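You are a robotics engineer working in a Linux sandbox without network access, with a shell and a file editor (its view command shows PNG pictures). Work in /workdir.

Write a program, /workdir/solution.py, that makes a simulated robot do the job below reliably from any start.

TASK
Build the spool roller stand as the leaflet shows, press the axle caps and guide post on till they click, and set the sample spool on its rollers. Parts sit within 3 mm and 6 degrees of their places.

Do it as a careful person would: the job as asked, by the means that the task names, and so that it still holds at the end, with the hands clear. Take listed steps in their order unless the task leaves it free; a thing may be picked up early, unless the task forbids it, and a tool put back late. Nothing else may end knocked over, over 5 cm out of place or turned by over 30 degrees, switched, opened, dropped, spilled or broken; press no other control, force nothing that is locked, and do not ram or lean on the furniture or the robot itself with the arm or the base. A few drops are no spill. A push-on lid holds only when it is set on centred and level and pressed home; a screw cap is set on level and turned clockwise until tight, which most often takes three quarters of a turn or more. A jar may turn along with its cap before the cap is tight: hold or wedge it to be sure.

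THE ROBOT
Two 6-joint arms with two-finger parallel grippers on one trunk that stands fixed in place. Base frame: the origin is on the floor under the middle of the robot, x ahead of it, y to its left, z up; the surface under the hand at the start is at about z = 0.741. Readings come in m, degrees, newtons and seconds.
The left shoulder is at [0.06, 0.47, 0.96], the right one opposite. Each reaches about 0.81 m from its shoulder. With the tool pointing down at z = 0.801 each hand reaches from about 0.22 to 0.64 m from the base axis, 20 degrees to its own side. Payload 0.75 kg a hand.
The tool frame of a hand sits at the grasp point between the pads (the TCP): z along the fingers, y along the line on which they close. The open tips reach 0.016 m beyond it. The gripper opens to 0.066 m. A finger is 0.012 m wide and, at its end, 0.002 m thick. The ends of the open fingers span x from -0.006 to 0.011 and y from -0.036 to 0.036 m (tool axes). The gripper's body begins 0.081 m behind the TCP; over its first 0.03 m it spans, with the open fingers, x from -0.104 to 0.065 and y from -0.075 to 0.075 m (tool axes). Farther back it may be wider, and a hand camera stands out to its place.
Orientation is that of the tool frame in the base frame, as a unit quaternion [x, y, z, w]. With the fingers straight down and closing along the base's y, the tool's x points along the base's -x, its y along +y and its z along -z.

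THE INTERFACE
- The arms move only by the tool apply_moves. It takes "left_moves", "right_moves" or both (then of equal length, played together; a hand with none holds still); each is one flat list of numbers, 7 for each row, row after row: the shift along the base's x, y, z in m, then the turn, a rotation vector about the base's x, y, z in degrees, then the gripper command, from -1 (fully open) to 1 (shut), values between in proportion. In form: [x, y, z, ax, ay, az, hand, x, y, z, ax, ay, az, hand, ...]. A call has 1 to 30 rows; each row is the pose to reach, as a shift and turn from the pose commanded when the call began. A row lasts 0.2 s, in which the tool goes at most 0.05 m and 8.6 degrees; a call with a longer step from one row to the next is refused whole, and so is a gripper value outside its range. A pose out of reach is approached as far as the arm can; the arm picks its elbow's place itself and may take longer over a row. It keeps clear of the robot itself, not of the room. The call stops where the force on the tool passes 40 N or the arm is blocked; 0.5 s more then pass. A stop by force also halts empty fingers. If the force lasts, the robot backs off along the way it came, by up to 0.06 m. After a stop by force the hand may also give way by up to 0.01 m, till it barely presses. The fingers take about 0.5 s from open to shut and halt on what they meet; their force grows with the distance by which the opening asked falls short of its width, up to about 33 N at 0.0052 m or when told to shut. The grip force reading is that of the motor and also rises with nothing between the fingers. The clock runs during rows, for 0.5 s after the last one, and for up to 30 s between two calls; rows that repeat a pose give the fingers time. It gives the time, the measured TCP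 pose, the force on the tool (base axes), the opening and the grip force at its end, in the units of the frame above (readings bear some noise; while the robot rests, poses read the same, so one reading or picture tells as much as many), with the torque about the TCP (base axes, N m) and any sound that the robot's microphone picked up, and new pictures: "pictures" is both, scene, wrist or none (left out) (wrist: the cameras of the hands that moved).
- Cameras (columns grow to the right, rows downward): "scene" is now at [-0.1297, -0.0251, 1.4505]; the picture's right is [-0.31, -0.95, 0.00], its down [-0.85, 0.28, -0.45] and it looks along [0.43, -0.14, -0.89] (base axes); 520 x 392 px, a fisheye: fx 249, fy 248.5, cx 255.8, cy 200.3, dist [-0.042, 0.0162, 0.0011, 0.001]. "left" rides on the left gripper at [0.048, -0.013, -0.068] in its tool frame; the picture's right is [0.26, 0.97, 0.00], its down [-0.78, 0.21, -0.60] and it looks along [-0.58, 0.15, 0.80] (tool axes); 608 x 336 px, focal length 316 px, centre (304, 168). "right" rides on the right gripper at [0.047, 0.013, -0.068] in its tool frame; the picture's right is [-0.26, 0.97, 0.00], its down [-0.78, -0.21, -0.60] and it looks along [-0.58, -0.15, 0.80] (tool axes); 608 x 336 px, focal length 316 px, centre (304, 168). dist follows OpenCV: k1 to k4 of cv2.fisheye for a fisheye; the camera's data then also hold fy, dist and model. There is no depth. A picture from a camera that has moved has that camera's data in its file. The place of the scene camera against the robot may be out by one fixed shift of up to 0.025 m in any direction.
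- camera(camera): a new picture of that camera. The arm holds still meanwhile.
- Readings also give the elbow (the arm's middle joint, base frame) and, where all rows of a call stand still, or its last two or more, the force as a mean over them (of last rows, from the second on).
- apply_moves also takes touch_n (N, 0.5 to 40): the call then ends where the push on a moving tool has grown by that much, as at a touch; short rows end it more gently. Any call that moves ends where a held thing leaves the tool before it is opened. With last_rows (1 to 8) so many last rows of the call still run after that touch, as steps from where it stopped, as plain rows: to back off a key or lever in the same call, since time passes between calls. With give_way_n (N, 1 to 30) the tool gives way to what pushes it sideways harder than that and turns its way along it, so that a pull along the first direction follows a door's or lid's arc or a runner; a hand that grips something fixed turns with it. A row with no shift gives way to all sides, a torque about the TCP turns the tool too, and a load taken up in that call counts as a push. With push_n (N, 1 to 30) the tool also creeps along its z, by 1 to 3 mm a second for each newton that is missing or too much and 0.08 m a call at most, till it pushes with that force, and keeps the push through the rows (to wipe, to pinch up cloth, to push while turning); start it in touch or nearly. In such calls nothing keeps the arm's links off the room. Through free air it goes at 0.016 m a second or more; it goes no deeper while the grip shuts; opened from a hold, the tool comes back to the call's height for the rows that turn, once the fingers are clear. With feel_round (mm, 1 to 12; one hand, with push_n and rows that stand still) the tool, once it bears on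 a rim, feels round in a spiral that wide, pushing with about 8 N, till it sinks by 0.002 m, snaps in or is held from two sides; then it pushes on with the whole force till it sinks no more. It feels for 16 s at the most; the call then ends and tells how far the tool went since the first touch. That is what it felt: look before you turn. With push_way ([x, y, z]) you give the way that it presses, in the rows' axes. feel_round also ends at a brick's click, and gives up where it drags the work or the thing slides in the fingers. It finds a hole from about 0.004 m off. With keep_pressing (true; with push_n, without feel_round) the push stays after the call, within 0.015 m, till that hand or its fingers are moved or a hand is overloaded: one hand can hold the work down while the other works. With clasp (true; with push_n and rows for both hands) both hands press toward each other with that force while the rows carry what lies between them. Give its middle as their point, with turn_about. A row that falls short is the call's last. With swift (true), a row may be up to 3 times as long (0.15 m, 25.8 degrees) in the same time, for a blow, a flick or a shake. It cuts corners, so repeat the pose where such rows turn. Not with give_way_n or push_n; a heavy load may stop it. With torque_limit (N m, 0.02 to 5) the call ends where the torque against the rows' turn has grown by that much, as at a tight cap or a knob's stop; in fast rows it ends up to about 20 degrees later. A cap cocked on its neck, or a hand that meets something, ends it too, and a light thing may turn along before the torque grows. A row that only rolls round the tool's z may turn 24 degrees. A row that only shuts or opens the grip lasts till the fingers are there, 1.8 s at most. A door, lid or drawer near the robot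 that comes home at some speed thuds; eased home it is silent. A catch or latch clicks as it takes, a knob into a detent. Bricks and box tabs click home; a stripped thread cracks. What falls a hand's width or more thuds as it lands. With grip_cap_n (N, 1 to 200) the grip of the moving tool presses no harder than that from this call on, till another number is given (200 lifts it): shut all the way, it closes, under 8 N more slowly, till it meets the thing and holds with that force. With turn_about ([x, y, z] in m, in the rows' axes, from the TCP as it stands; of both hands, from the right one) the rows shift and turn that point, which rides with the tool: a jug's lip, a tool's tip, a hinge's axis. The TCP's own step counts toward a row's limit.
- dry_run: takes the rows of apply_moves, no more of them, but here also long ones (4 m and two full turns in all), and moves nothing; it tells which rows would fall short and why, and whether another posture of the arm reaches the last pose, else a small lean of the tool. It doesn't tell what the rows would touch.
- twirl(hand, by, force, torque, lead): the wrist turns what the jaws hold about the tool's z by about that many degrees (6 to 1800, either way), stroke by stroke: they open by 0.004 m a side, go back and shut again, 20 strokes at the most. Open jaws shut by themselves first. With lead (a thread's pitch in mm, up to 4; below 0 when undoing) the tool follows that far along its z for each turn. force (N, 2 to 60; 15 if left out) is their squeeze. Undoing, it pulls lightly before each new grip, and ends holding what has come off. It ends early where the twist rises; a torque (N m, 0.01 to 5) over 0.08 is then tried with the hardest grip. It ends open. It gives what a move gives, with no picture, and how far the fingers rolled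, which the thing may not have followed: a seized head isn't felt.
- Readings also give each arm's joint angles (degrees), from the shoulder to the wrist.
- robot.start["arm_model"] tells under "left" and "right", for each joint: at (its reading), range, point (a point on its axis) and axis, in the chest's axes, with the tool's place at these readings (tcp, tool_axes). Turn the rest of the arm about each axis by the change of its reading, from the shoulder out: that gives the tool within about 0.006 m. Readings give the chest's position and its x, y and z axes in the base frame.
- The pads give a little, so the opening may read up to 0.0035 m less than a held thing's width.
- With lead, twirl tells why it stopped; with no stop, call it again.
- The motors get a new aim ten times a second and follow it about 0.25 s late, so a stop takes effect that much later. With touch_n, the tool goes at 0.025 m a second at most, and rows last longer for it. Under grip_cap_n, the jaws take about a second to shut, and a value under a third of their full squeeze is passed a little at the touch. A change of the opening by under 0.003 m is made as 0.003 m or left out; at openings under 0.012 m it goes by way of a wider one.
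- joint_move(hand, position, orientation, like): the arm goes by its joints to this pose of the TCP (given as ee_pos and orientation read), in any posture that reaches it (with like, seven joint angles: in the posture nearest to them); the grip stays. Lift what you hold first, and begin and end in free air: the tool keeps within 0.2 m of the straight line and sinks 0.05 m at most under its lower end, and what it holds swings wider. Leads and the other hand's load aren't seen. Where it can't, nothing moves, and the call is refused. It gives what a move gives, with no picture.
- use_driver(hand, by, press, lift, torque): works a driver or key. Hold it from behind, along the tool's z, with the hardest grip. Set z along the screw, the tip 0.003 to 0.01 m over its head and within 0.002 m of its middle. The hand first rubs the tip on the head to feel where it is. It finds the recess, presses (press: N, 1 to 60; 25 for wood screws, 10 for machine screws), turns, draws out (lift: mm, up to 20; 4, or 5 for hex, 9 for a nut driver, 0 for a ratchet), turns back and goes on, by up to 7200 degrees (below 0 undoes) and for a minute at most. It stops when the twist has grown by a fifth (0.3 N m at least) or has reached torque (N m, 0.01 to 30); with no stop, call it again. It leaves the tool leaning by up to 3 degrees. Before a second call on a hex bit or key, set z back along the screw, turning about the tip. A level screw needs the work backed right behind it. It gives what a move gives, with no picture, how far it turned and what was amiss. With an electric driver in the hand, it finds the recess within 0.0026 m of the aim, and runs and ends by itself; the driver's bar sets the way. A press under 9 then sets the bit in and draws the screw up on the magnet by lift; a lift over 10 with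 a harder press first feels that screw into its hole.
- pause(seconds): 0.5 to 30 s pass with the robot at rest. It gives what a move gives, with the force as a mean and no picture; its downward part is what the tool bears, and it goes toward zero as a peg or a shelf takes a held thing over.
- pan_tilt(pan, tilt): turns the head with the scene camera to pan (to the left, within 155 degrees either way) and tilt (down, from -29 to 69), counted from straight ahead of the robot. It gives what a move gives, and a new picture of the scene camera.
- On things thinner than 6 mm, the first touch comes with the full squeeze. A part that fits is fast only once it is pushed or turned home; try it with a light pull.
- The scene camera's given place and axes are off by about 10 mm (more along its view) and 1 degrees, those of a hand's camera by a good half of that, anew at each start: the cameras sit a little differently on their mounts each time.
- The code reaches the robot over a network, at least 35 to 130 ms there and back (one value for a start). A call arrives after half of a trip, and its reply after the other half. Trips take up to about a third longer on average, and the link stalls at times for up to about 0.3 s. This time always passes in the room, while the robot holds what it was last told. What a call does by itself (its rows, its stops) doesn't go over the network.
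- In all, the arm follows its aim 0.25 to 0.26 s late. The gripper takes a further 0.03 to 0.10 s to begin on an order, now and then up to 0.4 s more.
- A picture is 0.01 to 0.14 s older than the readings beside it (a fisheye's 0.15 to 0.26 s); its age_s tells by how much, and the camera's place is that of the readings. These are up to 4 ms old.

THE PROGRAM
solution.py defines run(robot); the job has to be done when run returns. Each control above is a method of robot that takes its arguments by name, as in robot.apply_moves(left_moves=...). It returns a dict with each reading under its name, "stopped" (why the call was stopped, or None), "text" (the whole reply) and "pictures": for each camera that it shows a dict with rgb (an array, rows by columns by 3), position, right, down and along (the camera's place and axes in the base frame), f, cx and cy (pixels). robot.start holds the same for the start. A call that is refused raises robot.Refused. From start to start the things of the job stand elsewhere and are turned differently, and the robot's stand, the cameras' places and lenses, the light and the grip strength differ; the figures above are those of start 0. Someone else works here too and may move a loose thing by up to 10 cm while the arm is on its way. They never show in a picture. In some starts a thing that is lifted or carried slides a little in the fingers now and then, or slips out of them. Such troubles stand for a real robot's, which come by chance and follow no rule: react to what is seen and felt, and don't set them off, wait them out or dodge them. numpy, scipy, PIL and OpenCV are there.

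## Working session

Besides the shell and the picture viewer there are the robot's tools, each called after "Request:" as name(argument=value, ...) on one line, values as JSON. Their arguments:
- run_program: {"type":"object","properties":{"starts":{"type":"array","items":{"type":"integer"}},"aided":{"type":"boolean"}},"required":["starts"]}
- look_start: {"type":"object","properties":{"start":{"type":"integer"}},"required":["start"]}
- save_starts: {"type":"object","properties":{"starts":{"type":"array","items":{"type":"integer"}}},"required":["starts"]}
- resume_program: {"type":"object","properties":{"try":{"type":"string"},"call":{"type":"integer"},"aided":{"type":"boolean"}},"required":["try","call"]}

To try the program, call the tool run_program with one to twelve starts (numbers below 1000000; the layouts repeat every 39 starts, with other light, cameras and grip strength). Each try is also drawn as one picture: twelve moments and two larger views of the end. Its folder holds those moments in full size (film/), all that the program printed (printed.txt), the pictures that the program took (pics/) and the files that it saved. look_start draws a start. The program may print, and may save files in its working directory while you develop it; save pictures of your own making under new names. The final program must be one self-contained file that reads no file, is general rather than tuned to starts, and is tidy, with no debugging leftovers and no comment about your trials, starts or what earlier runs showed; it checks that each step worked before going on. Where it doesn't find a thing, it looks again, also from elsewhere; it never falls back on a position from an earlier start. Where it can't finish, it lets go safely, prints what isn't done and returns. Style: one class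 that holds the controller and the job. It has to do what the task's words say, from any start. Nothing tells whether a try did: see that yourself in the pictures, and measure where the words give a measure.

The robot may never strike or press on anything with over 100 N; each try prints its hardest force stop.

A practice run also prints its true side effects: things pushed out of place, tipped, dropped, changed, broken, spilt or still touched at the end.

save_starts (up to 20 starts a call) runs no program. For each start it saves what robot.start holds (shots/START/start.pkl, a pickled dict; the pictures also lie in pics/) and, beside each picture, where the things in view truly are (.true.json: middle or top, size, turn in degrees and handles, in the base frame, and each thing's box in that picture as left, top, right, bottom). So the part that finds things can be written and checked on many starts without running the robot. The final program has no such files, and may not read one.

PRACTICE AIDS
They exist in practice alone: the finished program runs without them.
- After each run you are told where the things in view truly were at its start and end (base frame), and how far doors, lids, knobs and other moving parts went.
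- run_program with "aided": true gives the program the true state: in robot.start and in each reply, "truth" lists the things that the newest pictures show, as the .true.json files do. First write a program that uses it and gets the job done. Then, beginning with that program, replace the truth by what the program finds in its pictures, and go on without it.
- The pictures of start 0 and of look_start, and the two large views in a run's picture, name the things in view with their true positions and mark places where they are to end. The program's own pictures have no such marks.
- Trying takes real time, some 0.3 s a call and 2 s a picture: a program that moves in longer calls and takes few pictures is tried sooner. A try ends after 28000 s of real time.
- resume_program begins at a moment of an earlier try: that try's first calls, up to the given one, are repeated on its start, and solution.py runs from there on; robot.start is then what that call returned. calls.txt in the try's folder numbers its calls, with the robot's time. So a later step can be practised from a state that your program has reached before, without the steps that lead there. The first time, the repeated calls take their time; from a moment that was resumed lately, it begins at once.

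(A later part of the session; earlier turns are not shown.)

```bash
cd /workdir && cat runs/068_start3/printed.txt | cut -c1-200; tools/fd.sh 068_start3 | cut -c1-1500; for r in 057 058 059 060 061; do head -c 700 runs/${r}_*/printed.txt; done
```

```text
trouble: 6 no hand can press the axle home
trouble: 6 no hand can press the axle home
trouble: 6 no hand can press the axle home
trouble: 6 no hand can press the axle home
trouble: 6 no hand can press the axle home
trouble: 6 no hand can press the axle home
EXC RuntimeError(RuntimeError('no hand can press the axle home')) ['build:1666', 'persist:1656']
377 calls 37 pics 1005.1 s; real 454
48 seat 3:.3 -.4 -1.41 ;98 seat 4:.6 .5 .3.2 ;148 seat 5:.7 .1 -.3.4 ;0 1:6 -1.1 .4;1 1:4 -.9 -.6;2 1:.7 .1 .9;1 1:.4 .7 -.1;3 1:.2 .5 -.1;5 1:-.1 .3 -.1;0 32:72.9 0 .1;2 32:72.9 -.2 .3;3 32:73 -.7 .4;5 32:73 -.4 .3;6 32:72.3 .1 .2;8 32:71.5 .2 -.6;9 32:71.4 .4 -.7;10 32:71.1 -.1 .1;12 32:71 -.2 .1;13 32:70.4 .3 .2;14 32:69.5 -.9 .5;16 32:69.2 -.5 .4;17 32:67.9 .2 .3;17 32:67.7 .5 -.2;19 32:67.5 .6 -.2;21 32:67.2 .6 -.3;22 32:65.9 -.5 -.3;22 32:63 -1 .8;22 32:45.4 -1.3 6.6;14 32:42.8 .4 -.2;15 32:42.7 .5 -.3;17 32:42.5 .7 -.5;19 32:42.5 .8 -.5;20 32:41.1 -.3 -.7;21 32:35 -.2 1.3;18 32:26.9 -.1 1.8;16 32:22.4 .3 0;16 32:18.7 .2 -.4;16 32:16.1 0 .2;16 32:13.4 .3 .4;16 32:10.5 .3 .4;16 32:5.3 .4 .5;15 32:1.9 .7 .6;15 32:.7 .4 .7;R;R;17 32:.6 .4 .6;R;R;19 32:.7 .5 .5;R;R;21 32:.4 .6 .4;R;R;22 32:.3 .5 .3;R;R;24 32:0 .7 0;R;R;333 seat 6:17.9 -1.3 2.21.7 ;333 trouble: 6 no hand can press the axle home ;342 seat 6:18.1 -2.5 4.63.4 ;342 trouble: 6 no hand can press the axle home ;351 seat 6:18.2 -3.1 6.54.5 ;351 trouble: 6 no hand can press the axle home ;359 seat 6:18.4 -4.6 7.15.2 ;359 trouble: 6 no hand can press the axle home ;368 seat 6:18.5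 -4.9 7.35.5 ;368 trouble: 6 no hand can press the axle home ;377 seat 6:18.4 -4.5 7.35.3 ;377 trouble: 6 no hand can press the axle home ;377 EXC RuntimeError(RuntimeError('no hand can press the axl;377 377 calls 37 pics 1005.1 s; real 454 ;
still [24.5  0.3  1.6] B437,41 |35 1 1 t6 |25 1 1 t0
11 [19.5 -0.4  2.9] B438,42 |35 -1 1 t6 |23 -1 1 t0
11 [16.3 -0.2  2.8] B438,42 |-37 -1 0 t-5 |35 -1 2 t6 |21 -1 2 t-1
14 [11.2 -0.1  2.8] B438,43 |-37 0 2 t-7 |35 -1 2 t6 |18 -1 2 t-1
17 [-2.6 -1.1  5. ] B438,45 |-37 0 3 t-7 |35 0 2 t5 |-1 0 2 t1 |17 0 2 t-1
17 [-8.8 -2.8 10.1] B438,47 |-38 0 4 t-15 |34 -2 7 t10 |0 -1 5 t-1 |16 -2 6 t1
17 [-9.2 -2.9  9.6] B439,47 |-38 -2 5 t-14 |34 -3 6 t9 |-1 -2 5 t-1 |15 -3 6 t1
EXC RuntimeError('end') ['build:1377', 'mount:1411']
149 calls 7 pics 925.4 s; real 258
B438,42 |-37 -1 0 t-6 |35 0 0 t6 |18 0 0 t0
P0 span 59.2 g30 [-1.86 -0.88  0.28  0.01  0.35  0.01] B438,41 |-37 -1 0 t-6 |35 0 1 t6 |15 -1 1 t0
P0 span 58.5 g30  B438,41 |-37 1 1 t-6 |35 -2 2 t7 |15 -1 1 t1
P0 span 58.3 g30  B438,42 |-36 1 1 t-6 |36 -2 2 t7 |16 -1 2 t1
P5 span 47.2 g2 [ 6.39 -1.98 -2.89 -0.42  1.54 -1.66] B439,43 |-37 5 6 t-5 |36 -1 1 t4 |1 2 3 t4 |14 1 2 t-4
P5 span 41.8 g22  B440,44 |-38 6 7 t-10 |36 1 3 t4 |0 3 4 t3 |13 3 4 t-3
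EXC RuntimeError('end') ['build:1377', 'mount:1421']
51 calls 6 pics 902.1 s; real 131
23 [[-0.74, 0.0, -0.67], [0.0, 1.0, 0.0], [0.67, 0.0, -0.74]] [[0.0, 0.74, 0.67], [1.0, 0.0, 0.0], [0.0, 0.67, -0.74]]
still [16.2  0.5  1.2] B438,43 |-37 0 0 t-6 |35 0 2 t6 |17 0 1 t1
19 [12.5  1.5  2. ] [0.4 0.4] [-2.  -2.5] B439,45 |-37 1 2 t-9 |35 -1 3 t8 |-1 0 2 t-1 |16 -0 3 t1
EXC RuntimeError('stopped (right hand): the arm was blocked; the commanded pose is now the measured one') ['build:1377', 'mount:1429', 'go:1424', 'drive:1485', 'drive:808', 'hop:798', 'heed_stop:782']
76 calls 5 pics 913.6 s; real 121
[ 0.59 -0.78 -0.18]
ramp [ 6. 27. -5.] [  3. -16.  22.] moved [-0. -0. -0.] [ 0.  0. -0.] 
16 [ 5. 30. -6.] [  4. -17.  20.] moved [-0. -0. -0.] [ 0. -0. -0.] 
20 [-3. -3. -0.] [-5.  2.  0.] moved [-0. -1. -0.] [-0.  0. -0.] stopped in row 5 (right hand): the arm was blocked; the commanded pose is now the measured one
rip_force: 33.0
right_joint angles: [56.9, 60.3, 0.0, 54.2, -39.8, 50.0, -104.1]
right_elbow: [0.219, -0.227, 1.057]
right joints allow a turn about the tool's z of: [280.0, -70.0]
chest position: [0.0001, 0.0, 0.96]
chest axes: [[1.0, 0.0, 0.0], [0.0, 1.0, 0.0], [0.0, 0.0, 1.0]]
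head pan, tilt: [-0.3, 57.1]
stops so far: 1
stopped in row 5 (right hand): the arm was blocked; thB438,42 |-37 -1 0 t-6 |35 0 0 t6 |17 0 0 t0
P0 span 60.5 g10 [ 1.2 -1.7  0.2 -0.1] B437,42 |-37 1 1 t-6 |35 0 1 t5 |17 1 1 t0
P5 span 60.5 g9 [ 1.2 -2.   0.3 -0.2] B437,42 |-37 1 1 t-6 |35 0 1 t6 |17 1 1 t0
P10 span 59.1 g19 [ 1.3 -2.6  0.2 -0. ] B438,42 |-36 1 2 t-7 |36 -2 1 t6 |17 -0 1 t-1
P15 span 57.5 g23 [ 1.  -3.2  0.1 -0.5] B438,42 |-36 2 2 t-7 |36 -2 2 t6 |16 -0 2 t0
P15 span 54.9 g25 [ 0.8 -3.5 -0.1 -0.8] B438,42 |-36 2 2 t-7 |36 -2 2 t7 |13 -0 2 t0
P15 span 52.6 g26 [ 0.2 -4.3 -0.  -0.7] B438,42 |-37 2 2 t-7 |35 -2 2 t7 |0 0 2 t0 |10 -0 2 t0
P15 span 50.7 g32 [-0.2 -4.6  0.3 -1. ] B438,42 |-37 2 2 t-8 |35 -2 3 t8 |-1 0 2 t-1 |8 -0 3 t1
P15 span 49.5 g27 [-0.2 -4.9  0.2 -0.9] B438,4
```

```bash
cd /workdir && python3 - <<'E'
exec(open('tools/ed.py').read())
fn('squeeze','''
    def squeeze(self, arm, grip, helper, limit):
        """Shuts the fingers like a vice, till a snap or till they get no further.

        The hand follows as the span shrinks. Where the base is held, the arm adds a push of its own up
        to a limit in newtons, and lifts the axle's end a little so as not to lever the other end out.
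        """
        end, snaps = self.base.pose @ grip.end, self.snaps
        way, trim, push, clamp, stalls = end[:3, 0], np.zeros(3), 0, 0, 0
        while (self.snaps == snaps or clamp < 12) and arm.width > 38 * MM and stalls < (7 if arm.width > 45 * MM else 2):
            before, hardest = arm.width, arm.opening < arm.width / MM - 10.5
            if not hardest:
                self.set_fingers(arm, arm.opening - 3.2)
            clamp, span = self.reply[arm.side + '_grip_force'], arm.width / MM - 1
            push = min(push + (5 if push < 13 else 2 * (stalls > 0)), clamp + 2, limit)
            tool = self.base.pose @ grip.at_span(span, min(push / 6, 2.5))
            miss = apply(arm.pose - tool, FINGERTIPS)
            trim = np.clip(trim - 0.5 * (miss - way * (miss @ way)), -3 * MM, 3 * MM)
            tool = pose(way * (miss @ way - 0.7 * MM * bool(helper)) + trim) @ tool
            if helper:
                contacts = np.array([(15 + span, 3.5 * grip.side, 23.5), (14, 13 * grip.side, 11.5)]) * MM
                outer, inner = apply(end, contacts) - apply(tool, FINGERTIPS)
                self.brace(helper, way * push * 1.2)
                arm.push = (wrench(-way * (clamp + push / 2), outer)
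                            + wrench(way * (clamp - push / 2) - Z * 0.3 * push, inner))
            self.drive(arm, inverse(arm.side, tool), free=False)
            stalls = stalls + 1 if hardest and before - arm.width < 0.25 * MM else 0
            print('dbg vice', round(push), round(clamp), round(arm.width / MM, 1), (end[:3, :3].T @ miss / MM).round())
        self.set_fingers(arm, arm.width / MM - 2.5)
''')
sub("def vice(end, side, way, span, lean=40):","def vice(end, side, way, span, rise=0):")
sub("side * 3.5, 23.5), (14,","side * 3.5, 23.5 + rise), (14,")
sub("-side * lean * DEG","-side * 40 * DEG")
sub("(0, 8, 0, -8) * 8]","(0, 7, 0, -7)]")
sub("Where the axle sticks, it is twisted a little to and fro.","The axle is twisted a little to and fro, so that it slides evenly.")
sub("X, 95, -52 * X, 17,","X, 95, -52 * X, 18,")
E
python3 tools/ev.py 070_start2 437 701 '^fit' | cut -c1-90 | sed -n '1,8p;28,40p'; python3 tools/frc.py 070_start2 464 476 1 left | cut -d']' -f1,3- | cut -c1-70
```

```text
437 f246 tie base .82/335 d [-.4 -.4 -.2 0 0 .1] err[-.3 -1.8 1.2] 
437 f247 lies bearing .76/101 d [.2 .9 0 -.6 .1 .8] err[-.3 -1.2 1.1] tilt 90 
441 f248 seiz bearing rack .99/246 d [-.5 1.6 .7 .3 0 .2] err[.3 -.5 1.1] 
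441 f249 seiz roller .99/99 d [0 0 .3 0 0 -.1] err[-.1 -.9 1.5] tilt 90 
464 f250 gaug base .87/323 d [-.7 -1.2 -.7 .1 .2 0] err[-.7 -2.6 .7] 
464 f251 gaug base NONE 
464 f252 tie base .86/323 d [.1 .2 -.2 .1 .1 0] err[-.6 -2.4 .5] 
464 f253 insp roller .66/128 d [1.2 -.4 1.4 .3 1.1 .1] err[-.5 -1.1 1.7] tilt 89 
589 f273 insp roller .65/142 d [.2 -1.2 -.2 -13.8 4.6 -4.3] err[-.3 -3.4 1.2] tilt 76 
605 f274 gaug base .81/276 d [-.4 0 .1 0 0 .1] err[-.9 -3.1 .8] 
605 f275 gaug base NONE 
605 f276 tie base .82/276 d [0 0 .1 0 0 0] err[-1 -3.1 .9] 
605 f277 insp roller .62/134 d [-.5 1.3 1.2 -2.8 .2 -1.1] err[-.6 -1.4 1.9] tilt 87 
630 f278 insp roller .86/87 d [-.1 0 -.8 -7.5 3.3 .1] err[.1 -1.1 2.5] tilt 82 
651 f279 conf base .89/362 d [.6 1.3 .4 -.1 -.1 0] err[-.3 -1.7 1.2] 
655 f280 seiz bearing rack .97/237 d [-.1 .1 -.2 0 .2 -.1] err[.5 -.3 1] 
655 f281 seiz roller 1.00/92 d [.2 .6 .2 0 0 .2] err[.4 -.9 1.8] tilt 90 
678 f282 gaug base .87/323 d [-.4 -1.2 -.4 .1 .1 -.1] err[-.7 -2.9 .8] 
678 f283 gaug base NONE 
678 f284 tie base .87/323 d [.1 .1 -.2 0 0 0] err[-.6 -2.8 .7] 
678 f285 insp roller .67/130 d [.3 -1.1 .1 0 .5 -.2] err[-.8 -1.8 2.2] tilt 90 
466 l [0. 0. 0.] [0. 0. 0.] [-0.  0.  0.]
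467 l [0. 0. 0.] [ 2.   0.7 -1.9] [ 0.1 -0.4  0.4]
468 l [0. 0. 0.] [ 0.7  0.3 -3.1] [ 0.1 -0.1  0.1]
469 l [0. 0. 0.] [ 0.8 -0.  -4.2] [-0.  -0.1  0.2]
470 l [0. 0. 0.] [ 0.3 -1.9 -7.6] [-0.3 -0.2  0.1]
472 l [0. 0. 0.] [  1.6  -1.4 -11.3] [-0.1 -0.6  0.1]
473 l [0. 0. 0.] [ 1.6 -0.4 -9.1] [ 0.2 -0.5  0.1]
474 l [0. 0. 0.] [ 1.4  0.  -5.5] [ 0.2 -0.5 -0. ]
475 l [0. 0. 0.] [ 2.1 -0.3 -1. ] [ 0.1 -0.6 -0. ]
476 l [0. 0. 0.] [0.4 0.1 1.4] [ 0.2 -0.3 -0.2]
```

```bash
cd /workdir && python3 tools/fits.py 070_start2 2 1 608x336 251 250 && echo ok
```

```text
ok
```

View /workdir/v/a.png

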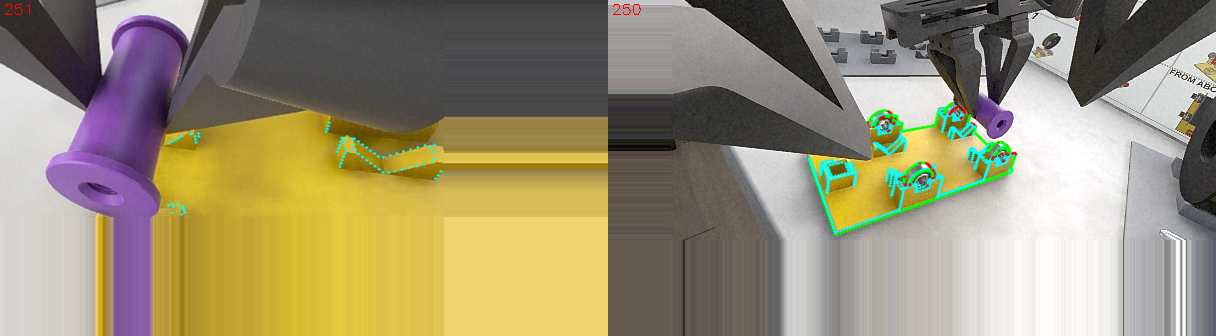

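```bash
cd /workdir && python3 - <<'E'
exec(open('tools/ed.py').read())
sub("""        self.travel(arm, self.holding_at(arm, self.base.pose @ pose(step.way * (step.depth + RUN_UP)) @ seat))
        tool = self.holding_at(arm, self.base.pose @ seat)
        way, sight = self.base.pose[:3, :3] @ step.way, tool[:3, :3] @ (FINGERTIPS - arm.mount[:3, 3])
""","""        tool = self.holding_at(arm, self.base.pose @ seat)
        way, sight = self.base.pose[:3, :3] @ step.way, tool[:3, :3] @ (FINGERTIPS - arm.mount[:3, 3])
        hover = pose(way * (step.depth + RUN_UP)) @ tool
        self.travel(arm, hover @ BACK_OFF)
        wide = self.look(arm)
        self.glide(arm, hover)
""")
sub("[second, own], IN_PLACE","[second, wide, own], IN_PLACE")
sub("""                if any(norm(point - other) < 15 * MM for other in tried):
                    continue
                tried.append(point)
                closer = self.view_of(point, 0.13 + 1.2 * thing.kind.shape.radius)
""","""                if sum(norm(point - other) < 15 * MM for other in tried) > 3 * (sighting.support > 0.8):
                    continue
                tried.append(point)
                closer = self.view_of(point, 0.13 + 1.2 * thing.kind.shape.radius, view.camera[:3, 3] - point)
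""")
sub("""        if thing.on is self.base and self.lies_in(thing, self.base, inv(self.base.pose) @ thing.pose, -0.6 * step.nose):
            T = inv(self.base.pose) @ thing.pose
            offset, askew = apply(T - step.seat, step.nose), norm(np.cross(T[:3, 0], X))
""","""        tail = -0.6 * step.nose
        if thing.on is self.base and self.lies_in(thing, self.base, inv(self.base.pose) @ thing.pose, tail):
            T = inv(self.base.pose) @ thing.pose
            offset, askew = apply(T - step.seat, tail), norm(np.cross(T[:3, 0], X))
""")
sub("""            if step.kind is AXLE:
                self.tamp(step.seat[1, 3])
            return True
""","""            return True
""")
sub("""            thing.snapped = step.kind is not AXLE and self.snaps > snaps
""","""            thing.snapped = step.kind is not AXLE and self.snaps > snaps
        if step.kind is not POST:
            self.tamp(step.seat[1, 3])
""")
E
python3 tools/resume.py 070_start2 4
```

```text
070_start2 call 437
```

Request:
resume_program(try="070_start2", call=437, aided=true)

```text
start 2: the program ran to its end; ended at 858 s after 119 calls; force stops 0; side effects: rs roller is still touched; picture: runs/073_start2/film.png
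truly, at the start (base frame, m): roller stand base middle [0.331, -0.004, 0.761], turned -2.0 degrees; blue bearing middle [0.404, 0.276, 0.769], turned 158.0 degrees; blue bearing middle [0.377, 0.209, 0.769], turned 158.0 degrees; blue bearing middle [0.465, 0.252, 0.769], turned 158.0 degrees; blue bearing middle [0.438, 0.185, 0.769], turned 158.0 degrees; flanged roller middle [0.516, 0.192, 0.771], turned 158.0 degrees; flanged roller middle [0.581, 0.166, 0.771], turned 158.0 degrees; steel axle middle [0.394, -0.247, 0.767], turned 9.0 degrees; steel axle middle [0.446, -0.237, 0.767], turned 9.0 degrees; small sample spool middle [0.552, -0.214, 0.823], turned 11.0 degrees; filament guide post middle [0.311, -0.147, 0.782], turned -55.0 degrees; bearing rack middle [0.488, 0.203, 0.759], turned -112.0 degrees; axle rack middle [0.5, -0.224, 0.758], turned -79.0 degrees
truly, at the end (base frame, m): roller stand base middle [0.341, 0.002, 0.761], turned -104.0 degrees; blue bearing middle [0.408, 0.022, 0.773], turned -14.0 degrees; blue bearing middle [0.39, -0.048, 0.773], turned -6.0 degrees; blue bearing middle [0.33, 0.042, 0.773], turned 166.0 degrees; blue bearing middle [0.313, -0.028, 0.773], turned -14.0 degrees; flanged roller middle [0.398, -0.012, 0.797], turned -42.0 degrees; flanged roller middle [0.581, 0.167, 0.771], turned -22.0 degrees; steel axle middle [0.394, -0.247, 0.767], turned 9.0 degrees; steel axle middle [0.446, -0.237, 0.767], turned 9.0 degrees; small sample spool middle [0.552, -0.214, 0.823], turned 11.0 degrees; black axle cap middle [0.317, 0.307, 0.758], turned 60.0 degrees; black axle cap middle [0.288, 0.151, 0.758], turned 62.0 degrees; filament guide post middle [0.311, -0.147, 0.782], turned -55.0 degrees; axle rack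 middle [0.5, -0.224, 0.758], turned -79.0 degrees; bearing rack middle [0.488, 0.204, 0.759], turned -112.0 degrees; planet gear middle [0.486, -0.399, 0.761], turned -86.0 degrees
trouble: 4 the roller does not go in
trouble: 4 there is no free way for the hand
trouble: 4 there is no free way for the hand
trouble: 4 there is no free way for the hand
trouble: 4 there is no free way for the hand
trouble: 4 there is no free way for the hand
trouble: 4 there is no free way for the hand
EXC RuntimeError(RuntimeError('there is no free way for the hand')) ['build:1661', 'persist:1651']
116 calls 10 pics 857.8 s; real 89
```

```bash
cd /workdir && cat > tools/ov.sh <<'E'
#!/bin/sh
# overview of a run
python3 /workdir/tools/ev.py $1 ${2:-0} ${3:-9999} '^(> press|> tamp|> line_up|> refind|> move_to|PRINT (seat|trouble|dbg vice)|TEXT)' | cut -c1-64 | sed 's/^[0-9]* dbg vice /v/; s/^\(v.*\) \[.*/\1/; s/> line_up \(.\).*/L\1/; s/> press_home.*/P/; s/> tamp.*/T/; s/^[0-9]* seat /s/; s/ *$//' | tr '\n' ';'; echo
E
chmod +x tools/ov.sh; tools/ov.sh 073
```

```text
19 Ll;46 Ll;82 Ll;116 trouble: 4 the roller does not go in;116 trouble: 4 there is no free way for the hand;116 trouble: 4 there is no free way for the hand;116 trouble: 4 there is no free way for the hand;116 trouble: 4 there is no free way for the hand;116 trouble: 4 there is no free way for the hand;116 trouble: 4 there is no free way for the hand;
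```

```bash
cd /workdir && python3 tools/ev.py 073 0 120 '^fit' y | cut -c1-100 | head -14; python3 tools/frc.py 073 30 48 1 left | cut -d']' -f3- | tr -d ' \n' >/dev/null;  python3 tools/frc.py 073 30 48 1 left | cut -d']' -f3 | tr '\n' ' '
```

```text
4 f0 seiz bearing rack .99/245 d [-.5 1.3 .6 .3 0 .2] err[.3 -.8 1] yaw -112/-112 
4 f1 seiz roller .99/98 d [0 .1 .4 0 0 -.2] err[0 -1 1.6] yaw -112/-22 tilt 90 
30 f2 gaug base .85/323 d [-.5 -1.3 -.5 .2 .2 0] err[-.5 -2.7 .8] yaw -104/-104 
30 f3 gaug base .90/94 d [.4 1 -.3 -.1 -.1 0] err[0 -1.6 .5] yaw -104/-104 
30 f4 gaug base NONE 
30 f5 tie base .85/323 d [-.2 -.8 0 .1 .1 0] err[-.3 -2.4 .5] yaw -104/-104 
30 f6 insp roller .69/138 d [1.1 -.4 1.1 .5 1.2 .1] err[-.7 -1.7 2.1] yaw -104/-16 tilt 90 
57 f7 gaug base .88/319 d [-.2 -.7 0 .1 .1 0] err[-.3 -2.4 .5] yaw -104/-104 
57 f8 gaug base .92/80 d [.3 .5 -.1 -.1 0 0] err[0 -1.8 .4] yaw -105/-104 
57 f9 gaug base NONE 
57 f10 tie base .88/319 d [-.3 -.5 .1 .1 0 0] err[-.3 -2.3 .5] yaw -104/-104 
57 f11 insp roller .73/142 d [.1 -.2 .3 -8.6 3 -2.9] err[-.9 -2 1.5] yaw -108/-43 tilt 81 
95 f12 gaug base .87/296 d [-.3 -.8 .3 .1 0 .1] err[-1.3 -2.6 .7] yaw -104/-104 
95 f13 gaug base .80/38 d [.3 .8 -.2 -.1 0 -.1] err[-.9 -1.8 .5] yaw -105/-104 
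 [0. 0. 0.  [ 0.9 -0.8 -1.4  [-0.4  1.3 -5.7  [ 0.5  2.1 -5.6  [ 0.6  0.2 -3.5  [ 1.3  0.7 -3.5  [ 1.4  0.6 -3.4  [ 1.   0.3 -3.5  [-0.2  0.  -4.1  [ 0.  -0.5 -8.   [  1.4  -1.4 -12.   [ 0.2 -1.2 -9.2  [ 0.4 -0.3 -5.4  [-0.2  0.7 -2.4  [0.3 1.  0.3  [-10.3  11.3  42.8 
```

```bash
cd /workdir && python3 - <<'E'
exec(open('tools/ed.py').read())
fn('slip_in','''
    def slip_in(self, arm, number, seat):
        """Puts a load that needs no force into its seat and lets go; tells whether it went in.

        Where it comes to stand on the rim, it is slid a little to each side.
        """
        step = STEPS[number]
        asides = [pose(2.2 * MM * np.cross(step.way, axis)) for axis in (0 * X, Y, -Y, X + Z, -X - Z)]
        self.offer(arm, step, seat)
        for out in np.linspace(step.depth, step.short - MM, 5)[1:]:
            aside = next((T for T in asides if self.advance(arm, step, T @ seat, out, free=False)), None)
            if aside is None:
                self.advance(arm, step, seat, step.depth + RUN_UP, stride=4 * MM, free=False)
                return False
            seat = aside @ seat
        arm.load.on = self.base
        self.release(arm)
        return True
''')
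sub("@ step.way < out + 6 * MM","@ step.way < max(out + 3.5 * MM, step.short + 5 * MM)")
sub("""        knots = self.route(arm, goal)
        if knots is None:
""","""        knots = self.route(arm, goal)
        if knots is None:
            self.glide(arm, pose(LIFT) @ arm.pose)
            knots = self.route(arm, goal)
        if knots is None:
""")
E
python3 tools/resume.py 070_start2 4
```

```text
070_start2 call 437
```

Request:
resume_program(try="070_start2", call=437, aided=true)

```text
start 2: the program ran to its end; ended at 1962 s after 1070 calls; force stops 3, the hardest at 40 N; side effects: rs base is still touched; rs roller is still touched; rs axle is still touched; picture: runs/074_start2/film.png
truly, at the start (base frame, m): roller stand base middle [0.331, -0.004, 0.761], turned -2.0 degrees; blue bearing middle [0.404, 0.276, 0.769], turned 158.0 degrees; blue bearing middle [0.377, 0.209, 0.769], turned 158.0 degrees; blue bearing middle [0.465, 0.252, 0.769], turned 158.0 degrees; blue bearing middle [0.438, 0.185, 0.769], turned 158.0 degrees; flanged roller middle [0.516, 0.192, 0.771], turned 158.0 degrees; flanged roller middle [0.581, 0.166, 0.771], turned 158.0 degrees; steel axle middle [0.394, -0.247, 0.767], turned 9.0 degrees; steel axle middle [0.446, -0.237, 0.767], turned 9.0 degrees; small sample spool middle [0.552, -0.214, 0.823], turned 11.0 degrees; filament guide post middle [0.311, -0.147, 0.782], turned -55.0 degrees; bearing rack middle [0.488, 0.203, 0.759], turned -112.0 degrees; axle rack middle [0.5, -0.224, 0.758], turned -79.0 degrees
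truly, at the end (base frame, m): roller stand base middle [0.361, 0.026, 0.763], turned -103.0 degrees; blue bearing middle [0.429, 0.048, 0.773], turned -25.0 degrees; blue bearing middle [0.41, -0.033, 0.775], turned -14.0 degrees; blue bearing middle [0.35, 0.066, 0.773], turned 177.0 degrees; blue bearing middle [0.334, -0.004, 0.775], turned -24.0 degrees; flanged roller middle [0.421, 0.012, 0.774], turned -16.0 degrees; flanged roller middle [0.342, 0.032, 0.773], turned 177.0 degrees; steel axle middle [0.418, 0.005, 0.774], turned 163.0 degrees; steel axle middle [0.446, -0.237, 0.767], turned 9.0 degrees; small sample spool middle [0.552, -0.214, 0.823], turned 11.0 degrees; filament guide post middle [0.311, -0.147, 0.782], turned -55.0 degrees; bearing rack middle [0.486, 0.205, 0.759], turned -112.0 degrees; axle rack middle [0.499, -0.224, 0.758], turned -79.0 degrees; roller stand leaflet middle [0.796, -0.061, 0.882], turned -97.0 degrees; planet gear middle [0.486, -0.399, 0.761], turned -86.0 degrees; planet gear middle [0.565, -0.417, 0.761], turned -79.0 degrees
trouble: 6 stopped in row 3 (right hand): the held thing left the tool; the commanded pose is now the measured one
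trouble: 6 the fingers missed the axle
trouble: 6 stopped (right hand): the held thing left the tool; the commanded pose is now the measured one
trouble: 6 stopped in row 3 (right hand): the force on the tool passed its limit at 40 N (the readings are from after the stop); the commanded pose is now the measured one
trouble: 6 stopped in row 3 (right hand): the force on the tool passed its limit at 40 N (the readings are from after the stop); the commanded pose is now the measured one
trouble: 6 stopped in row 3 (right hand): the force on the tool passed its limit at 40 N (the readings are from after the stop); the commanded pose is now the measured one
EXC RuntimeError(RuntimeError('stopped in row 3 (right hand): the force on the tool passed its limit at 40 N (the readings are from after the stop); the commanded pose is now the measured one')) ['build:1671', 'persist:1661']
1067 calls 59 pics 1962.5 s; real 1719
```

```bash
cd /workdir && tools/ov.sh 074
```

```text
17 Ll;s4 [1.3 .9 1.3] .3;80 Ll;s5 [.7 .3 -.1] .2;140 Lr;192 TEXT stopped in row 3 (right hand): the held thing left the;194 trouble: 6 stopped in row 3 (right hand): the held thing lef;s6 [83.9 -5.9 -3.2] 7.4;236 trouble: 6 the fingers missed the axle;s6 [83.6 -3.9 -6.4] 7.3;334 TEXT stopped (right hand): the held thing left the tool; the;336 trouble: 6 stopped (right hand): the held thing left the too;362 > refind axle;386 Lr;461 Lr;s6 [17.7 -.1 -.7] 1.8;696 P;715 TEXT right hand out of reach, approached as far as the arm c;v2 0 63.4;v7 7 61.5;v12 15 60.5;v17 17 58.3;v17 22 56.4;v17 27 54.1;v17 27 51.3;v17 33 50.8;v17 33 50.7;v17 33 50.7;v19 33 50.7;v21 33 50.7;813 TEXT right hand out of reach, approached as far as the arm c;813 TEXT stopped in row 3 (right hand): the force on the tool pa;815 trouble: 6 stopped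 in row 3 (right hand): the force on the t;s6 [8.2 -1 -1] 2.4;837 P;v2 0 62.7;v4 2 60.7;v6 4 58;v6 4 54.2;v11 9 53;v16 20 52.4;v16 31 51.7;v16 31 51.7;v16 31 51.5;v18 30 51.3;v20 30 51.3;932 TEXT stopped in row 3 (right hand): the force on the tool pa;934 trouble: 6 stopped in row 3 (right hand): the force on the t;s6 [7.9 -.2 -.5] .4;957 P;v2 0 62.7;v2 0 59.8;v5 3 57.8;v9 7 54.7;v12 10 53;v17 18 52.4;v17 31 51.7;v17 30 51.3;v17 30 51.3;v19 30 51.3;v21 29 51.3;v23 29 51.3;1065 TEXT stopped in row 3 (right hand): the force on the tool p;1067 trouble: 6 stopped in row 3 (right hand): the force on the;
```

```bash
cd /workdir && ls runs/074_start2/film; python3 tools/ev.py 074 934 960 '^fit' | cut -c1-100;  python3 tools/ev.py 074 150 200 '^(fit|PRINT)' | cut -c1-100 | tr '\n' ';'
```

```text
00_752s.png
01_834s.png
02_878s.png
03_974s.png
04_1080s.png
05_1200s.png
06_1263s.png
07_1401s.png
08_1559s.png
09_1728s.png
10_1819s.png
11_1962s.png
951 f82 conf base .65/567 d [3.9 3.5 .3 .2 0 1.3] err[-1.2 -2.5 1.1] 
954 f83 lies base .77/538 d [1 -.1 .4 -.1 .2 .2] err[-.2 -2.6 1.5] 
957 f84 tie base .66/397 d [-1.1 .1 -.7 .1 0 -.1] err[-1.3 -2.5 .8] 
957 f85 lies axle .68/110 d [.1 .4 -.4 -1.2 1.9 1.6] err[-.5 -3.9 2] tilt 88 
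153 f22 gaug base .70/362 d [-.1 .5 .6 0 .3 .2] err[-.6 -1.7 1.1] ;153 f23 gaug base .90/40 d [.1 .1 0 0 0 0] err[-.5 -1.6 1.2] ;153 f24 gaug base NONE ;153 f25 tie base .72/362 d [-.4 .1 .2 .1 .2 -.1] err[-.9 -1.5 1.3] ;153 f26 insp axle .66/244 d [.1 1 5.7 6.9 -1.1 -1.4] err[-1.9 -2 2.3] tilt 83 ;159 f27 reac base .73/267 d [.4 1.3 -.9 -.3 -.6 -.4] err[-.1 -.4 .3] ;170 f28 thre base NONE ;175 dbg feed 0 [5.6 .4 -.1] ;177 dbg feed 1 [3 -1.2 .3] ;179 dbg feed 0 [1.3 -.6 .8] ;181 dbg feed 1 [.7 .3 -.4] ;183 dbg feed 2 [.4 1 .9] ;185 dbg feed 4 [.1 .2 .1] ;187 dbg feed 5 [-.2 -.3 .1] ;189 dbg feed 0 [72 .2 .5] ;194 trouble: 6 stopped in row 3 (right hand): the held thing left the tool; the commanded pose is no;
```

```bash
cd /workdir && python3 - <<'E'
from PIL import Image
import pickle,numpy as np
im=Image.open('runs/074_start2/film/11_1962s.png'); print(im.size)
L=pickle.load(open('runs/074_start2/log.pkl','rb'))
ps=[list(L['calls'][k][2]['pictures'].values())[0]['rgb'] for k in (953,956)]
Image.fromarray(np.hstack(ps)).save('v/a.png')
im=Image.open('runs/074_start2/film.png'); print(im.size)
E
```

```text
(640, 400)
(1280, 1000)
```

View /workdir/v/a.png

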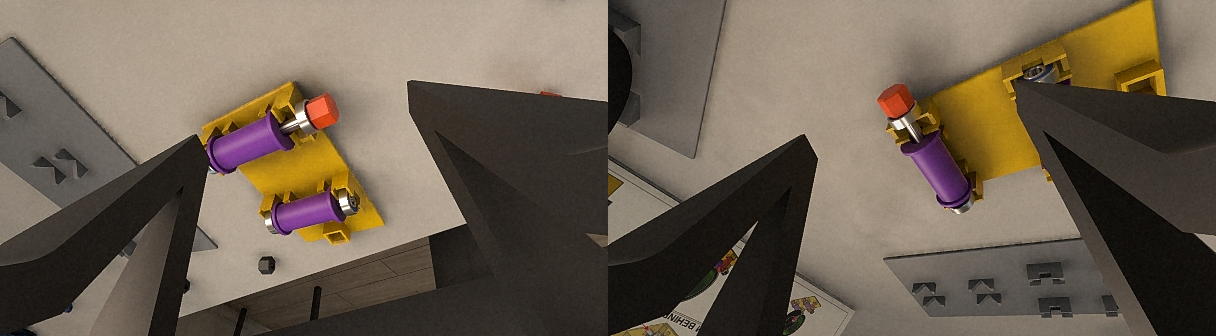

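```bash
cd /workdir && python3 - <<'E'
import pickle,numpy as np
L=pickle.load(open('runs/074_start2/log.pkl','rb'))
for a,b in((128,195),(236,337)):
    o=None
    for k in range(a,b):
        c=L['calls'][k]
        if isinstance(c[2],dict):
            w=round(c[2]['right_grip_width']*1000,1)
            if w!=o: print(k,w,end='; '); o=w
    print()
E
python3 tools/ev.py 074 120 400 '^(> [cs]|width|PRINT dbg)' | cut -c1-70 | sed 's/dbg feed//' | tr '\n' ';'; grep -h "insp axle" runs/0[67]*/ev.txt | sed 's/.*insp axle//; s/  */ /g; s/err.*tilt//' | tr '\n' ';'
```

```text
128 20.7; 135 12.9; 123 > seize axle axle ;127 > close_on right axle ;136 width 12.9 grasp err [0 .1 .1 .1 -.5 0] ;159 > close_on left base ;168 width 32.1 grasp err [-.8 .4 -.8 -.3 0 0] ;175  0 [5.6 .4 -.1] ;177  1 [3 -1.2 .3] ;179  0 [1.3 -.6 .8] ;181  1 [.7 .3 -.4] ;183  2 [.4 1 .9] ;185  4 [.1 .2 .1] ;187  5 [-.2 -.3 .1] ;189  0 [72 .2 .5] ;216 > seize axle axle ;220 > close_on right axle ;246 > seize axle axle ;250 > close_on right axle ;258 width 12.8 grasp err [.1 0 .4 -.2 .1 .1] ;263 > close_on left base ;277 width 32.3 grasp err [-.1 -.5 0 0 -.2 0] ;282  0 [72.5 -.7 .2] ;285  2 [72.4 -.5 -.1] ;288  4 [71.6 -.9 .8] ;290  5 [71.1 .3 1.3] ;293  6 [71 -.3 0] ;296  8 [70.2 .1 -.2] ;299  10 [69.4 -.9 .3] ;301  11 [69 0 .1] ;304  12 [68.7 -.7 -.2] ;306  14 [68.1 .5 -.4] ;309  16 [67.7 -.2 .8] ;312  17 [67.7 -.2 .7] ;315  19 [66.9 .1 -.3] ;318  21 [66.8 .5 -1.6] ;321  23 [65.1 -.9 .8] ;323  23 [64.5 -.6 -.5] ;326  25 [63.6 -.1 -1.4] ;329  26 [62.6 .9 -1.8] ;333  27 [54.3 -1.8 5.9] ;362 > seize axle axle ;371 > close_on right axle ;383 width 12.9 grasp err [.1 .8 -.8 .2 .4 -.3] ; 0.74/233 d [-0.1 0. 2.2 2.6 4.2 -0. ]  88; 0.75/194 d [-0. 0.2 1.8 4.3 3. 0.3]  86; 0.82/249 d [ 0.6 0.7 2.7 2.7 1.1 -0.4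]  87; 0.81/239 d [-1.2 0.1 2.5 5. 1. -1. ]  84; NONE; 0.72/239 d [ 0.3 -0.1 0.4 0.4 -0.5 0.1]  89; 0.78/123 d [ 2.5 -1.3 -5.6 -5.4 -1.8 -2.1]  93; 0.72/190 d [-0.1 0.5 0.3 4. 6.5 0.2]  86; 0.66/244 d [ 0.1 1. 5.7 6.9 -1.1 -1.4]  83; 0.59/247 d [-0.4 1.2 4.4 2.9 -4.8 0.7]  85; 0.81/253 d [ 0.1 -0.1 -2.5 -2.6 -0. -0.2]  92;Traceback (most recent call last):
  File "<stdin>", line 8, in <module>
KeyError: 'right_grip_width'
```

```bash
cd /workdir && for d in runs/0[2-6]*; do g=$(grep -A4 "^AXLE = " $d/solution.py 2>/dev/null | grep -o "pinches(.*" | head -1); [ -n "$g" ] && echo "$(basename $d | cut -c1-3) $g"; done | uniq -f1 | cut -c1-150; python3 - <<'E'
import pickle,numpy as np
L=pickle.load(open('runs/074_start2/log.pkl','rb'))
for a,b in((128,195),(256,337)):
    o=None
    for k in range(a,b):
        c=L['calls'][k]
        if isinstance(c[2],dict) and 'right_grip_width' in c[2]:
            w=round(c[2]['right_grip_width']*1000,1)
            if w!=o: print(k,w,end='; '); o=w
    print()
E
```

```text
020 pinches((50, 0, 0), Y, 19.5, range(-30, 46, 5), 4))
065 pinches((49, 0, 0), X, 14, range(-30, 30, 10), -4.4, spare=7))
128 20.7; 135 12.9; 153 12.8; 180 12.9; 182 12.8; 186 12.9; 187 12.8; 191 0.0; 
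256 21.4; 257 12.8; 294 12.9; 298 12.8; 299 12.9; 325 12.8; 328 12.9; 332 13.3; 333 0.0; 
```

```bash
cd /workdir && for d in runs/03[6-9]* runs/04* runs/05[0-6]*; do python3 - $d <<'E'
import sys,pickle,os
d=sys.argv[1]
try: L=pickle.load(open(d+'/log.pkl','rb'))
except Exception: sys.exit()
W=[round(c[2]['right_grip_width']*1000) for c in L['calls'] if isinstance(c[2],dict) and c[2].get('right_grip_force',0)>25]
if W: print(d[5:],sorted(set(W)),len(W),repr(open(d+'/printed.txt').read()[-330:-130]) if 16 in W or 17 in W or 18 in W or 19 in W else '')
E
done
```

```text
036_start12 [18, 19] 51 '0: o89.1 h3.1,3.4 n4.4,-4.3 B41 |36 1 0 t4 |91 2 3 t2\n>88 0 p7 F0: o88.8 h4.8,4.7 n5.8,-6.2 B41 |36 1 0 t4 |91 2 3 t3\n>88 0 p10 F0: o89.6 h5.7,5.7 n7.5,-10.4 B41 |92 3 4 t4\n>86 0 p10 F1: o89.0 h6.2,5.'
037_start12 [16] 23 '6 -0 0 t-1\n(0, 0, 2) [-0.7 -0.9  2.8] B42 |36 -2 4 t-1 |86 -1 3 t-2\n(0, 0, 6) [-0.5 -0.8  7. ] B42 |36 -2 8 t-1 |86 -2 7 t-2\n(0, 0, 12) [ 1.2 -0.1 12. ] B42 |38 -1 12 t0 |88 -1 11 t-1\n(0, 0, 16) [-1. '
038_start12 [6, 16, 18] 102 '1 |-37 -4 5 t-6 |35 -1 2 t5 |-1 -3 3 t3 |18 -2 2 t-3\nF18/26 o3.6 h0.5,-1.3 n0.3,-0.6 B41 |-37 -4 9 t-3 |35 -1 1 t2 |0 -3 5 t6 |18 -2 3 t-6\nF18/28 o-1.4 h-0.1,-0.5 n-1.2,0.1 B42 |-37 -4 6 t-6 |36 0 1 t'
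039_start12 [18] 73 "21 o9.2 -0.9,1.8 B42 |79 -1 1 t1\nF16/22 o4.1 -0.9,0.9 B43 |75 -1 0 t1\nF16/21 o0.8 0.2,0.7 B43 |71 -0 0 t1\nF16/22 o-9.1 -3.9,2.0 B48 |69 -4 1 t2\n0.7255822089653258 0.7924336303657857\nEXC RuntimeError('"
042_start12 [18] 4 "1/24 o31.3 0.1,0.8 B42 |35 0 0 t6 |27 0 0 t1\nEXC RuntimeError('stopped in row 3 (right hand): the arm was blocked (hand on something outside); the commanded pose is now the measured one') ['build:1377"
043_start12 [18, 42, 44, 45] 7 '449 33.1 B41 |-38 0 3 t-13 |35 0 0 t5 |1 0 2 t4 |16 0 1 t-2\n1 0.0442 33.4 B41 |-38 0 3 t-16 |35 0 1 t5 |1 0 2 t4 |16 0 1 t-3\n0 0.0423 32.8 B41 |-38 0 5 t-18 |36 -1 0 t4 |2 0 3 t6 |15 0 2 t-4\nB41 |-38 '
044_start12 [18] 4 'B41 |35 0 0 t5 |25 0 0 t0\n[ 0.87  0.   -0.5 ] [0.87 0.   0.5 ]\nF6/-2 o14.0 -10.6,4.2 [ 13.  -10.2   0.6] B37 |-36 -0 0 t6 |35 0 0 t6 |25 1 0 t-1\nF5/8 o-7.0 -13.2,4.4 [14.3 -9.2  3.6] B32 |36 0 0'
045_start12 [18] 4 ''
046_start12 [18] 4 " o21.8 -0.3,-1.7 [-0.4 -0.  -0.3] B41 |-37 0 0 t-6 |35 1 0 t6 |18 1 0 t0\nEXC RuntimeError('stopped in row 3 (right hand): the arm was blocked; the commanded pose is now the measured one') ['build:1377"
047_start0 [16, 18] 95 '/20 o59.5 3.3,1.9 B22 |33 0 15 t-8 |-2 0 6 t11 |85 -14 9 t-6\nF15/21 o54.0 1.7,-0.1 B22 |34 1 18 t-10 |-3 0 8 t13\nF15/4 o30.0 12.8,9.0 B4 |-1 -0 6 t18\nF14/17 o4.4 13.0,11.8 B4 |-1 -3 3 t2\nF13/23 o-18.2'
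049_start12 [13] 134 
050_start12 [18] 4 'pan 46.2 g23 [-0.1 -0.8  0.4  0.1 -0.  -0.1] B438,41 |-36 2 2 t-7 |36 -1 1 t6 |17 -0 1 t-1\nP15 span 46.2 g21 [-0.9 -0.4 -0.5  0.1  0.3 -0. ] B438,41 |-37 2 2 t-8 |35 -1 1 t6 |1 -0 2 t0 |16 -0 2 t-1\nB4'
051_start12 [18, 44, 45] 25 't6 |0 1 3 t2 |14 1 2 t-2\nP10 s166 span 44.4 g32 11 B438,41 |-38 2 4 t-10 |34 1 1 t6 |0 1 3 t2 |14 1 2 t-2\nP15 s216 span 44.1 g30 16 B438,42 |-37 3 4 t-12 |36 0 2 t6 |2 1 3 t2 |15 1 2 t-2\nB437,42 |-38 '
052_start12 [18, 38, 39, 40, 41, 42, 43, 46] 42 '0 2 4 t5 |13 1 3 t-5\nP10 s166 span 39.0 g28 14 B439,41 |-38 5 8 t-12 |36 -1 1 t2 |0 2 4 t5 |12 1 4 t-5\nP15 s216 span 38.7 g27 17 B439,41 |-39 5 9 t-12 |35 -1 2 t2 |0 2 5 t5 |12 2 4 t-6\nB438,41 |-39 6 '
053_start12 [18, 43, 44, 45, 46] 35 '2 |14 -0 3 t-2\nP10 s166 span 44.4 g33 7 B437,42 |-38 1 4 t-16 |35 -0 2 t7 |1 1 3 t2 |15 1 3 t-2\nP15 s216 span 43.9 g33 6 B436,44 |-38 1 5 t-18 |36 -0 3 t7 |2 -0 4 t2 |14 1 3 t-2\nB437,24 |-39 4 6 t-24 '
054_start12 [44, 45, 46] 10 
055_start12 [16, 18] 85 ' 27.5 B437,41 |36 0 2 t-6 |27 0 1 t0\nz 28.4 B437,41 |37 0 2 t-7 |28 0 2 t0\ny 30.9 B437,41 |37 0 3 t-8 |1 0 2 t0 |29 0 3 t0\ny 31.2 B437,41 |37 0 3 t-8 |1 0 2 t0 |29 0 3 t0\ntw 34.7 B437,41 |39 0 9 t-15 '
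```

```bash
cd /workdir && cat > /tmp/x1.py <<'E'

def mount(self, number):
    thing = self.parts[number]
    for beyond, lean in ((-5.4, 0), (-4.4, 0), (-3.4, 0), (-5.4, -30), (-4.4, -30), (-4.4, 10)):
        AXLE.grips = pinches((49, 0, 0), X, 14, [lean], beyond, spare=7)
        try:
            arm, goal = self.seize(thing, self.step_station(number, self.base.pose))
            def st():
                v = self.look(arm); ok = self.inspect(arm, [v]); T = inv(arm.pose @ pose(FINGERTIPS)) @ thing.pose
                p = apply(T, [[.042, 0, 0], [.056, 0, 0]]) / MM
                return f"{'' if ok else '?'}{p[0,2]:.1f},{p[1,2]:.1f} x{p[0,0]:.1f} t{terr(AXLE, thing.pose).split()[-1]}|"
            o = [st()]; self.lift(arm); o += [st()]
            for k in range(2):
                self.read(self.robot.pause(seconds=30)); self.read(self.robot.pause(seconds=30)); o += [st()]
            print(beyond, lean, *o)
            self.set_down(arm, *arm.source)
        except RuntimeError as e: print(beyond, lean, str(e)[:50]); self.free_hands()
    raise SystemError('end')
Builder.mount = mount
E
python3 tools/resume.py 070_start2 6 /tmp/x1.py
```

```text
070_start2 call 764
```

Request:
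resume_program(try="070_start2", call=764, aided=true)

```text
start 2: the program ran to its end; ended at 1575 s after 127 calls; force stops 0; side effects: none; picture: runs/075_start2/film.png
truly, at the start (base frame, m): roller stand base middle [0.331, -0.004, 0.761], turned -2.0 degrees; blue bearing middle [0.404, 0.276, 0.769], turned 158.0 degrees; blue bearing middle [0.377, 0.209, 0.769], turned 158.0 degrees; blue bearing middle [0.465, 0.252, 0.769], turned 158.0 degrees; blue bearing middle [0.438, 0.185, 0.769], turned 158.0 degrees; flanged roller middle [0.516, 0.192, 0.771], turned 158.0 degrees; flanged roller middle [0.581, 0.166, 0.771], turned 158.0 degrees; steel axle middle [0.394, -0.247, 0.767], turned 9.0 degrees; steel axle middle [0.446, -0.237, 0.767], turned 9.0 degrees; small sample spool middle [0.552, -0.214, 0.823], turned 11.0 degrees; filament guide post middle [0.311, -0.147, 0.782], turned -55.0 degrees; bearing rack middle [0.488, 0.203, 0.759], turned -112.0 degrees; axle rack middle [0.5, -0.224, 0.758], turned -79.0 degrees
truly, at the end (base frame, m): roller stand base middle [0.341, 0.002, 0.761], turned -104.0 degrees; flanged roller middle [0.399, -0.014, 0.772], turned -14.0 degrees; flanged roller middle [0.322, 0.006, 0.772], turned 166.0 degrees; steel axle middle [0.393, -0.241, 0.767], turned -170.0 degrees; steel axle middle [0.446, -0.236, 0.767], turned 9.0 degrees; small sample spool middle [0.552, -0.213, 0.823], turned 11.0 degrees; filament guide post middle [0.311, -0.147, 0.782], turned -55.0 degrees; axle rack middle [0.5, -0.223, 0.758], turned -80.0 degrees; planet gear middle [0.486, -0.399, 0.761], turned -86.0 degrees; ring gear middle [0.379, -0.499, 0.761], turned -93.0 degrees; planet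 gear middle [0.507, -0.475, 0.761], turned -93.0 degrees; planet carrier middle [0.537, -0.574, 0.758], turned -63.0 degrees; red bearing middle [0.276, -0.604, 0.752], turned -93.0 degrees; blue t-shirt middle [0.499, 0.632, 0.771], its own corners (two of the hem, then the upper outer ends) [[0.448, 0.611, 0.752], [0.504, 0.638, 0.751], [0.529, 0.569, 0.75], [0.461, 0.749, 0.75]], the middle of its top edge [0.546, 0.665, 0.751], 22% lying open; bearing rack middle [0.485, 0.205, 0.759], turned -112.0 degrees; gearbox base middle [0.436, -0.727, 0.786], turned -93.0 degrees
-5.4 0 4.0,4.2 x0.4 t90| 4.2,4.3 x0.4 t90| 4.3,4.3 x0.4 t90| 4.4,4.4 x0.4 t91|
-4.4 0 3.4,4.1 x0.5 t88| 3.6,4.3 x0.9 t88| 3.4,3.8 x1.1 t88| 3.4,3.6 x1.2 t89|
-3.4 0 the axle cannot be gripped
-5.4 -30 the axle cannot be gripped
-4.4 -30 the axle cannot be gripped
-4.4 10 4.5,4.4 x0.3 t85| 4.5,4.9 x0.0 t85| 4.9,5.3 x-0.2 t86| 5.3,5.6 x-0.4 t87|
EXC SystemError('end') ['build:1671', 'persist:1656', 'mount:1698']
124 calls 18 pics 1575.2 s; real 307
```

```bash
cd /workdir && python3 - <<'E'
exec(open('tools/ed.py').read())
sub("import cycle, product","import product")
sub("""        for goal in cycle(goals):
""","""        while True:
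            goal = goals[stalls % len(goals)]
""")
sub("Several goals are taken in turn.","Stuck there, it tries the goals in turn.")
sub("norm(miss() - way * short) > 8 * MM","norm(miss() - way * short) > 12 * MM")
sub("-4.4, spare=7","-5.2, spare=7")
sub("The axle is twisted a little to and fro, so that it slides evenly.","Where the axle sticks, it is twisted a little to and fro.")
sub("""        if not self.inspect(arm, [own] + [second] * self.tie(second, self.base)):
""","""        seen = self.inspect(arm, [own] + [second] * self.tie(second, self.base))
        if not seen or step.kind is AXLE and abs(arm.load.pose[:3, 0] @ arm.pose[:3, 2]) > 5.5 * DEG:
""")
E
python3 tools/resume.py 070_start2 6
```

```text
070_start2 call 764
```

Request:
resume_program(try="070_start2", call=764, aided=true)

```text
start 2: the program ran to its end; ended at 1500 s after 340 calls; force stops 0; side effects: none; picture: runs/076_start2/film.png
truly, at the start (base frame, m): roller stand base middle [0.331, -0.004, 0.761], turned -2.0 degrees; blue bearing middle [0.404, 0.276, 0.769], turned 158.0 degrees; blue bearing middle [0.377, 0.209, 0.769], turned 158.0 degrees; blue bearing middle [0.465, 0.252, 0.769], turned 158.0 degrees; blue bearing middle [0.438, 0.185, 0.769], turned 158.0 degrees; flanged roller middle [0.516, 0.192, 0.771], turned 158.0 degrees; flanged roller middle [0.581, 0.166, 0.771], turned 158.0 degrees; steel axle middle [0.394, -0.247, 0.767], turned 9.0 degrees; steel axle middle [0.446, -0.237, 0.767], turned 9.0 degrees; small sample spool middle [0.552, -0.214, 0.823], turned 11.0 degrees; filament guide post middle [0.311, -0.147, 0.782], turned -55.0 degrees; bearing rack middle [0.488, 0.203, 0.759], turned -112.0 degrees; axle rack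 middle [0.5, -0.224, 0.758], turned -79.0 degrees
truly, at the end (base frame, m): roller stand base middle [0.352, 0.012, 0.761], turned -102.0 degrees; blue bearing middle [0.428, 0.046, 0.777], turned -36.0 degrees; blue bearing middle [0.405, -0.033, 0.781], turned -21.0 degrees; blue bearing middle [0.34, 0.052, 0.773], turned 168.0 degrees; blue bearing middle [0.325, -0.018, 0.773], turned -12.0 degrees; flanged roller middle [0.414, -0.001, 0.779], turned -18.0 degrees; flanged roller middle [0.333, 0.017, 0.772], turned 168.0 degrees; steel axle middle [0.414, -0.002, 0.78], turned 158.0 degrees; steel axle middle [0.446, -0.237, 0.767], turned 9.0 degrees; small sample spool middle [0.552, -0.214, 0.823], turned 11.0 degrees; black axle cap middle [0.288, 0.151, 0.758], turned 62.0 degrees; filament guide post middle [0.311, -0.147, 0.782], turned -55.0 degrees; bearing rack middle [0.485, 0.205, 0.759], turned -112.0 degrees; axle rack middle [0.5, -0.224, 0.758], turned -79.0 degrees; blue t-shirt middle [0.499, 0.632, 0.771], its own corners (two of the hem, then the upper outer ends) [[0.448, 0.611, 0.752], [0.504, 0.638, 0.751], [0.529, 0.569, 0.75], [0.461, 0.749, 0.75]], the middle of its top edge [0.546, 0.665, 0.751], 22% lying open; planet gear middle [0.486, -0.399, 0.761], turned -86.0 degrees
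trouble: 6 the base does not show where it should be
trouble: 6 the axle cannot be gripped
trouble: 6 the axle cannot be gripped
trouble: 6 the axle cannot be gripped
trouble: 6 the axle cannot be gripped
trouble: 6 the axle cannot be gripped
EXC RuntimeError(RuntimeError('the axle cannot be gripped')) ['build:1673', 'persist:1663']
337 calls 21 pics 1499.4 s; real 549
```

```bash
cd /workdir && tools/ov.sh 076
```

```text
15 Lr;s6 [17.5 -.6 0] 1.5;190 P;v2 0 63.2;v7 8 62.1;v12 16 61;v17 16 58.5;v17 22 56.6;v17 29 54.9;v17 33 53.2;v17 30 52.5;v17 30 44.2;v11 9 39.4;v12 10 36.4;299 T;306 trouble: 6 the base does not show where it should be;322 > refind axle;328 trouble: 6 the axle cannot be gripped;331 trouble: 6 the axle cannot be gripped;333 trouble: 6 the axle cannot be gripped;335 trouble: 6 the axle cannot be gripped;337 trouble: 6 the axle cannot be gripped;
```

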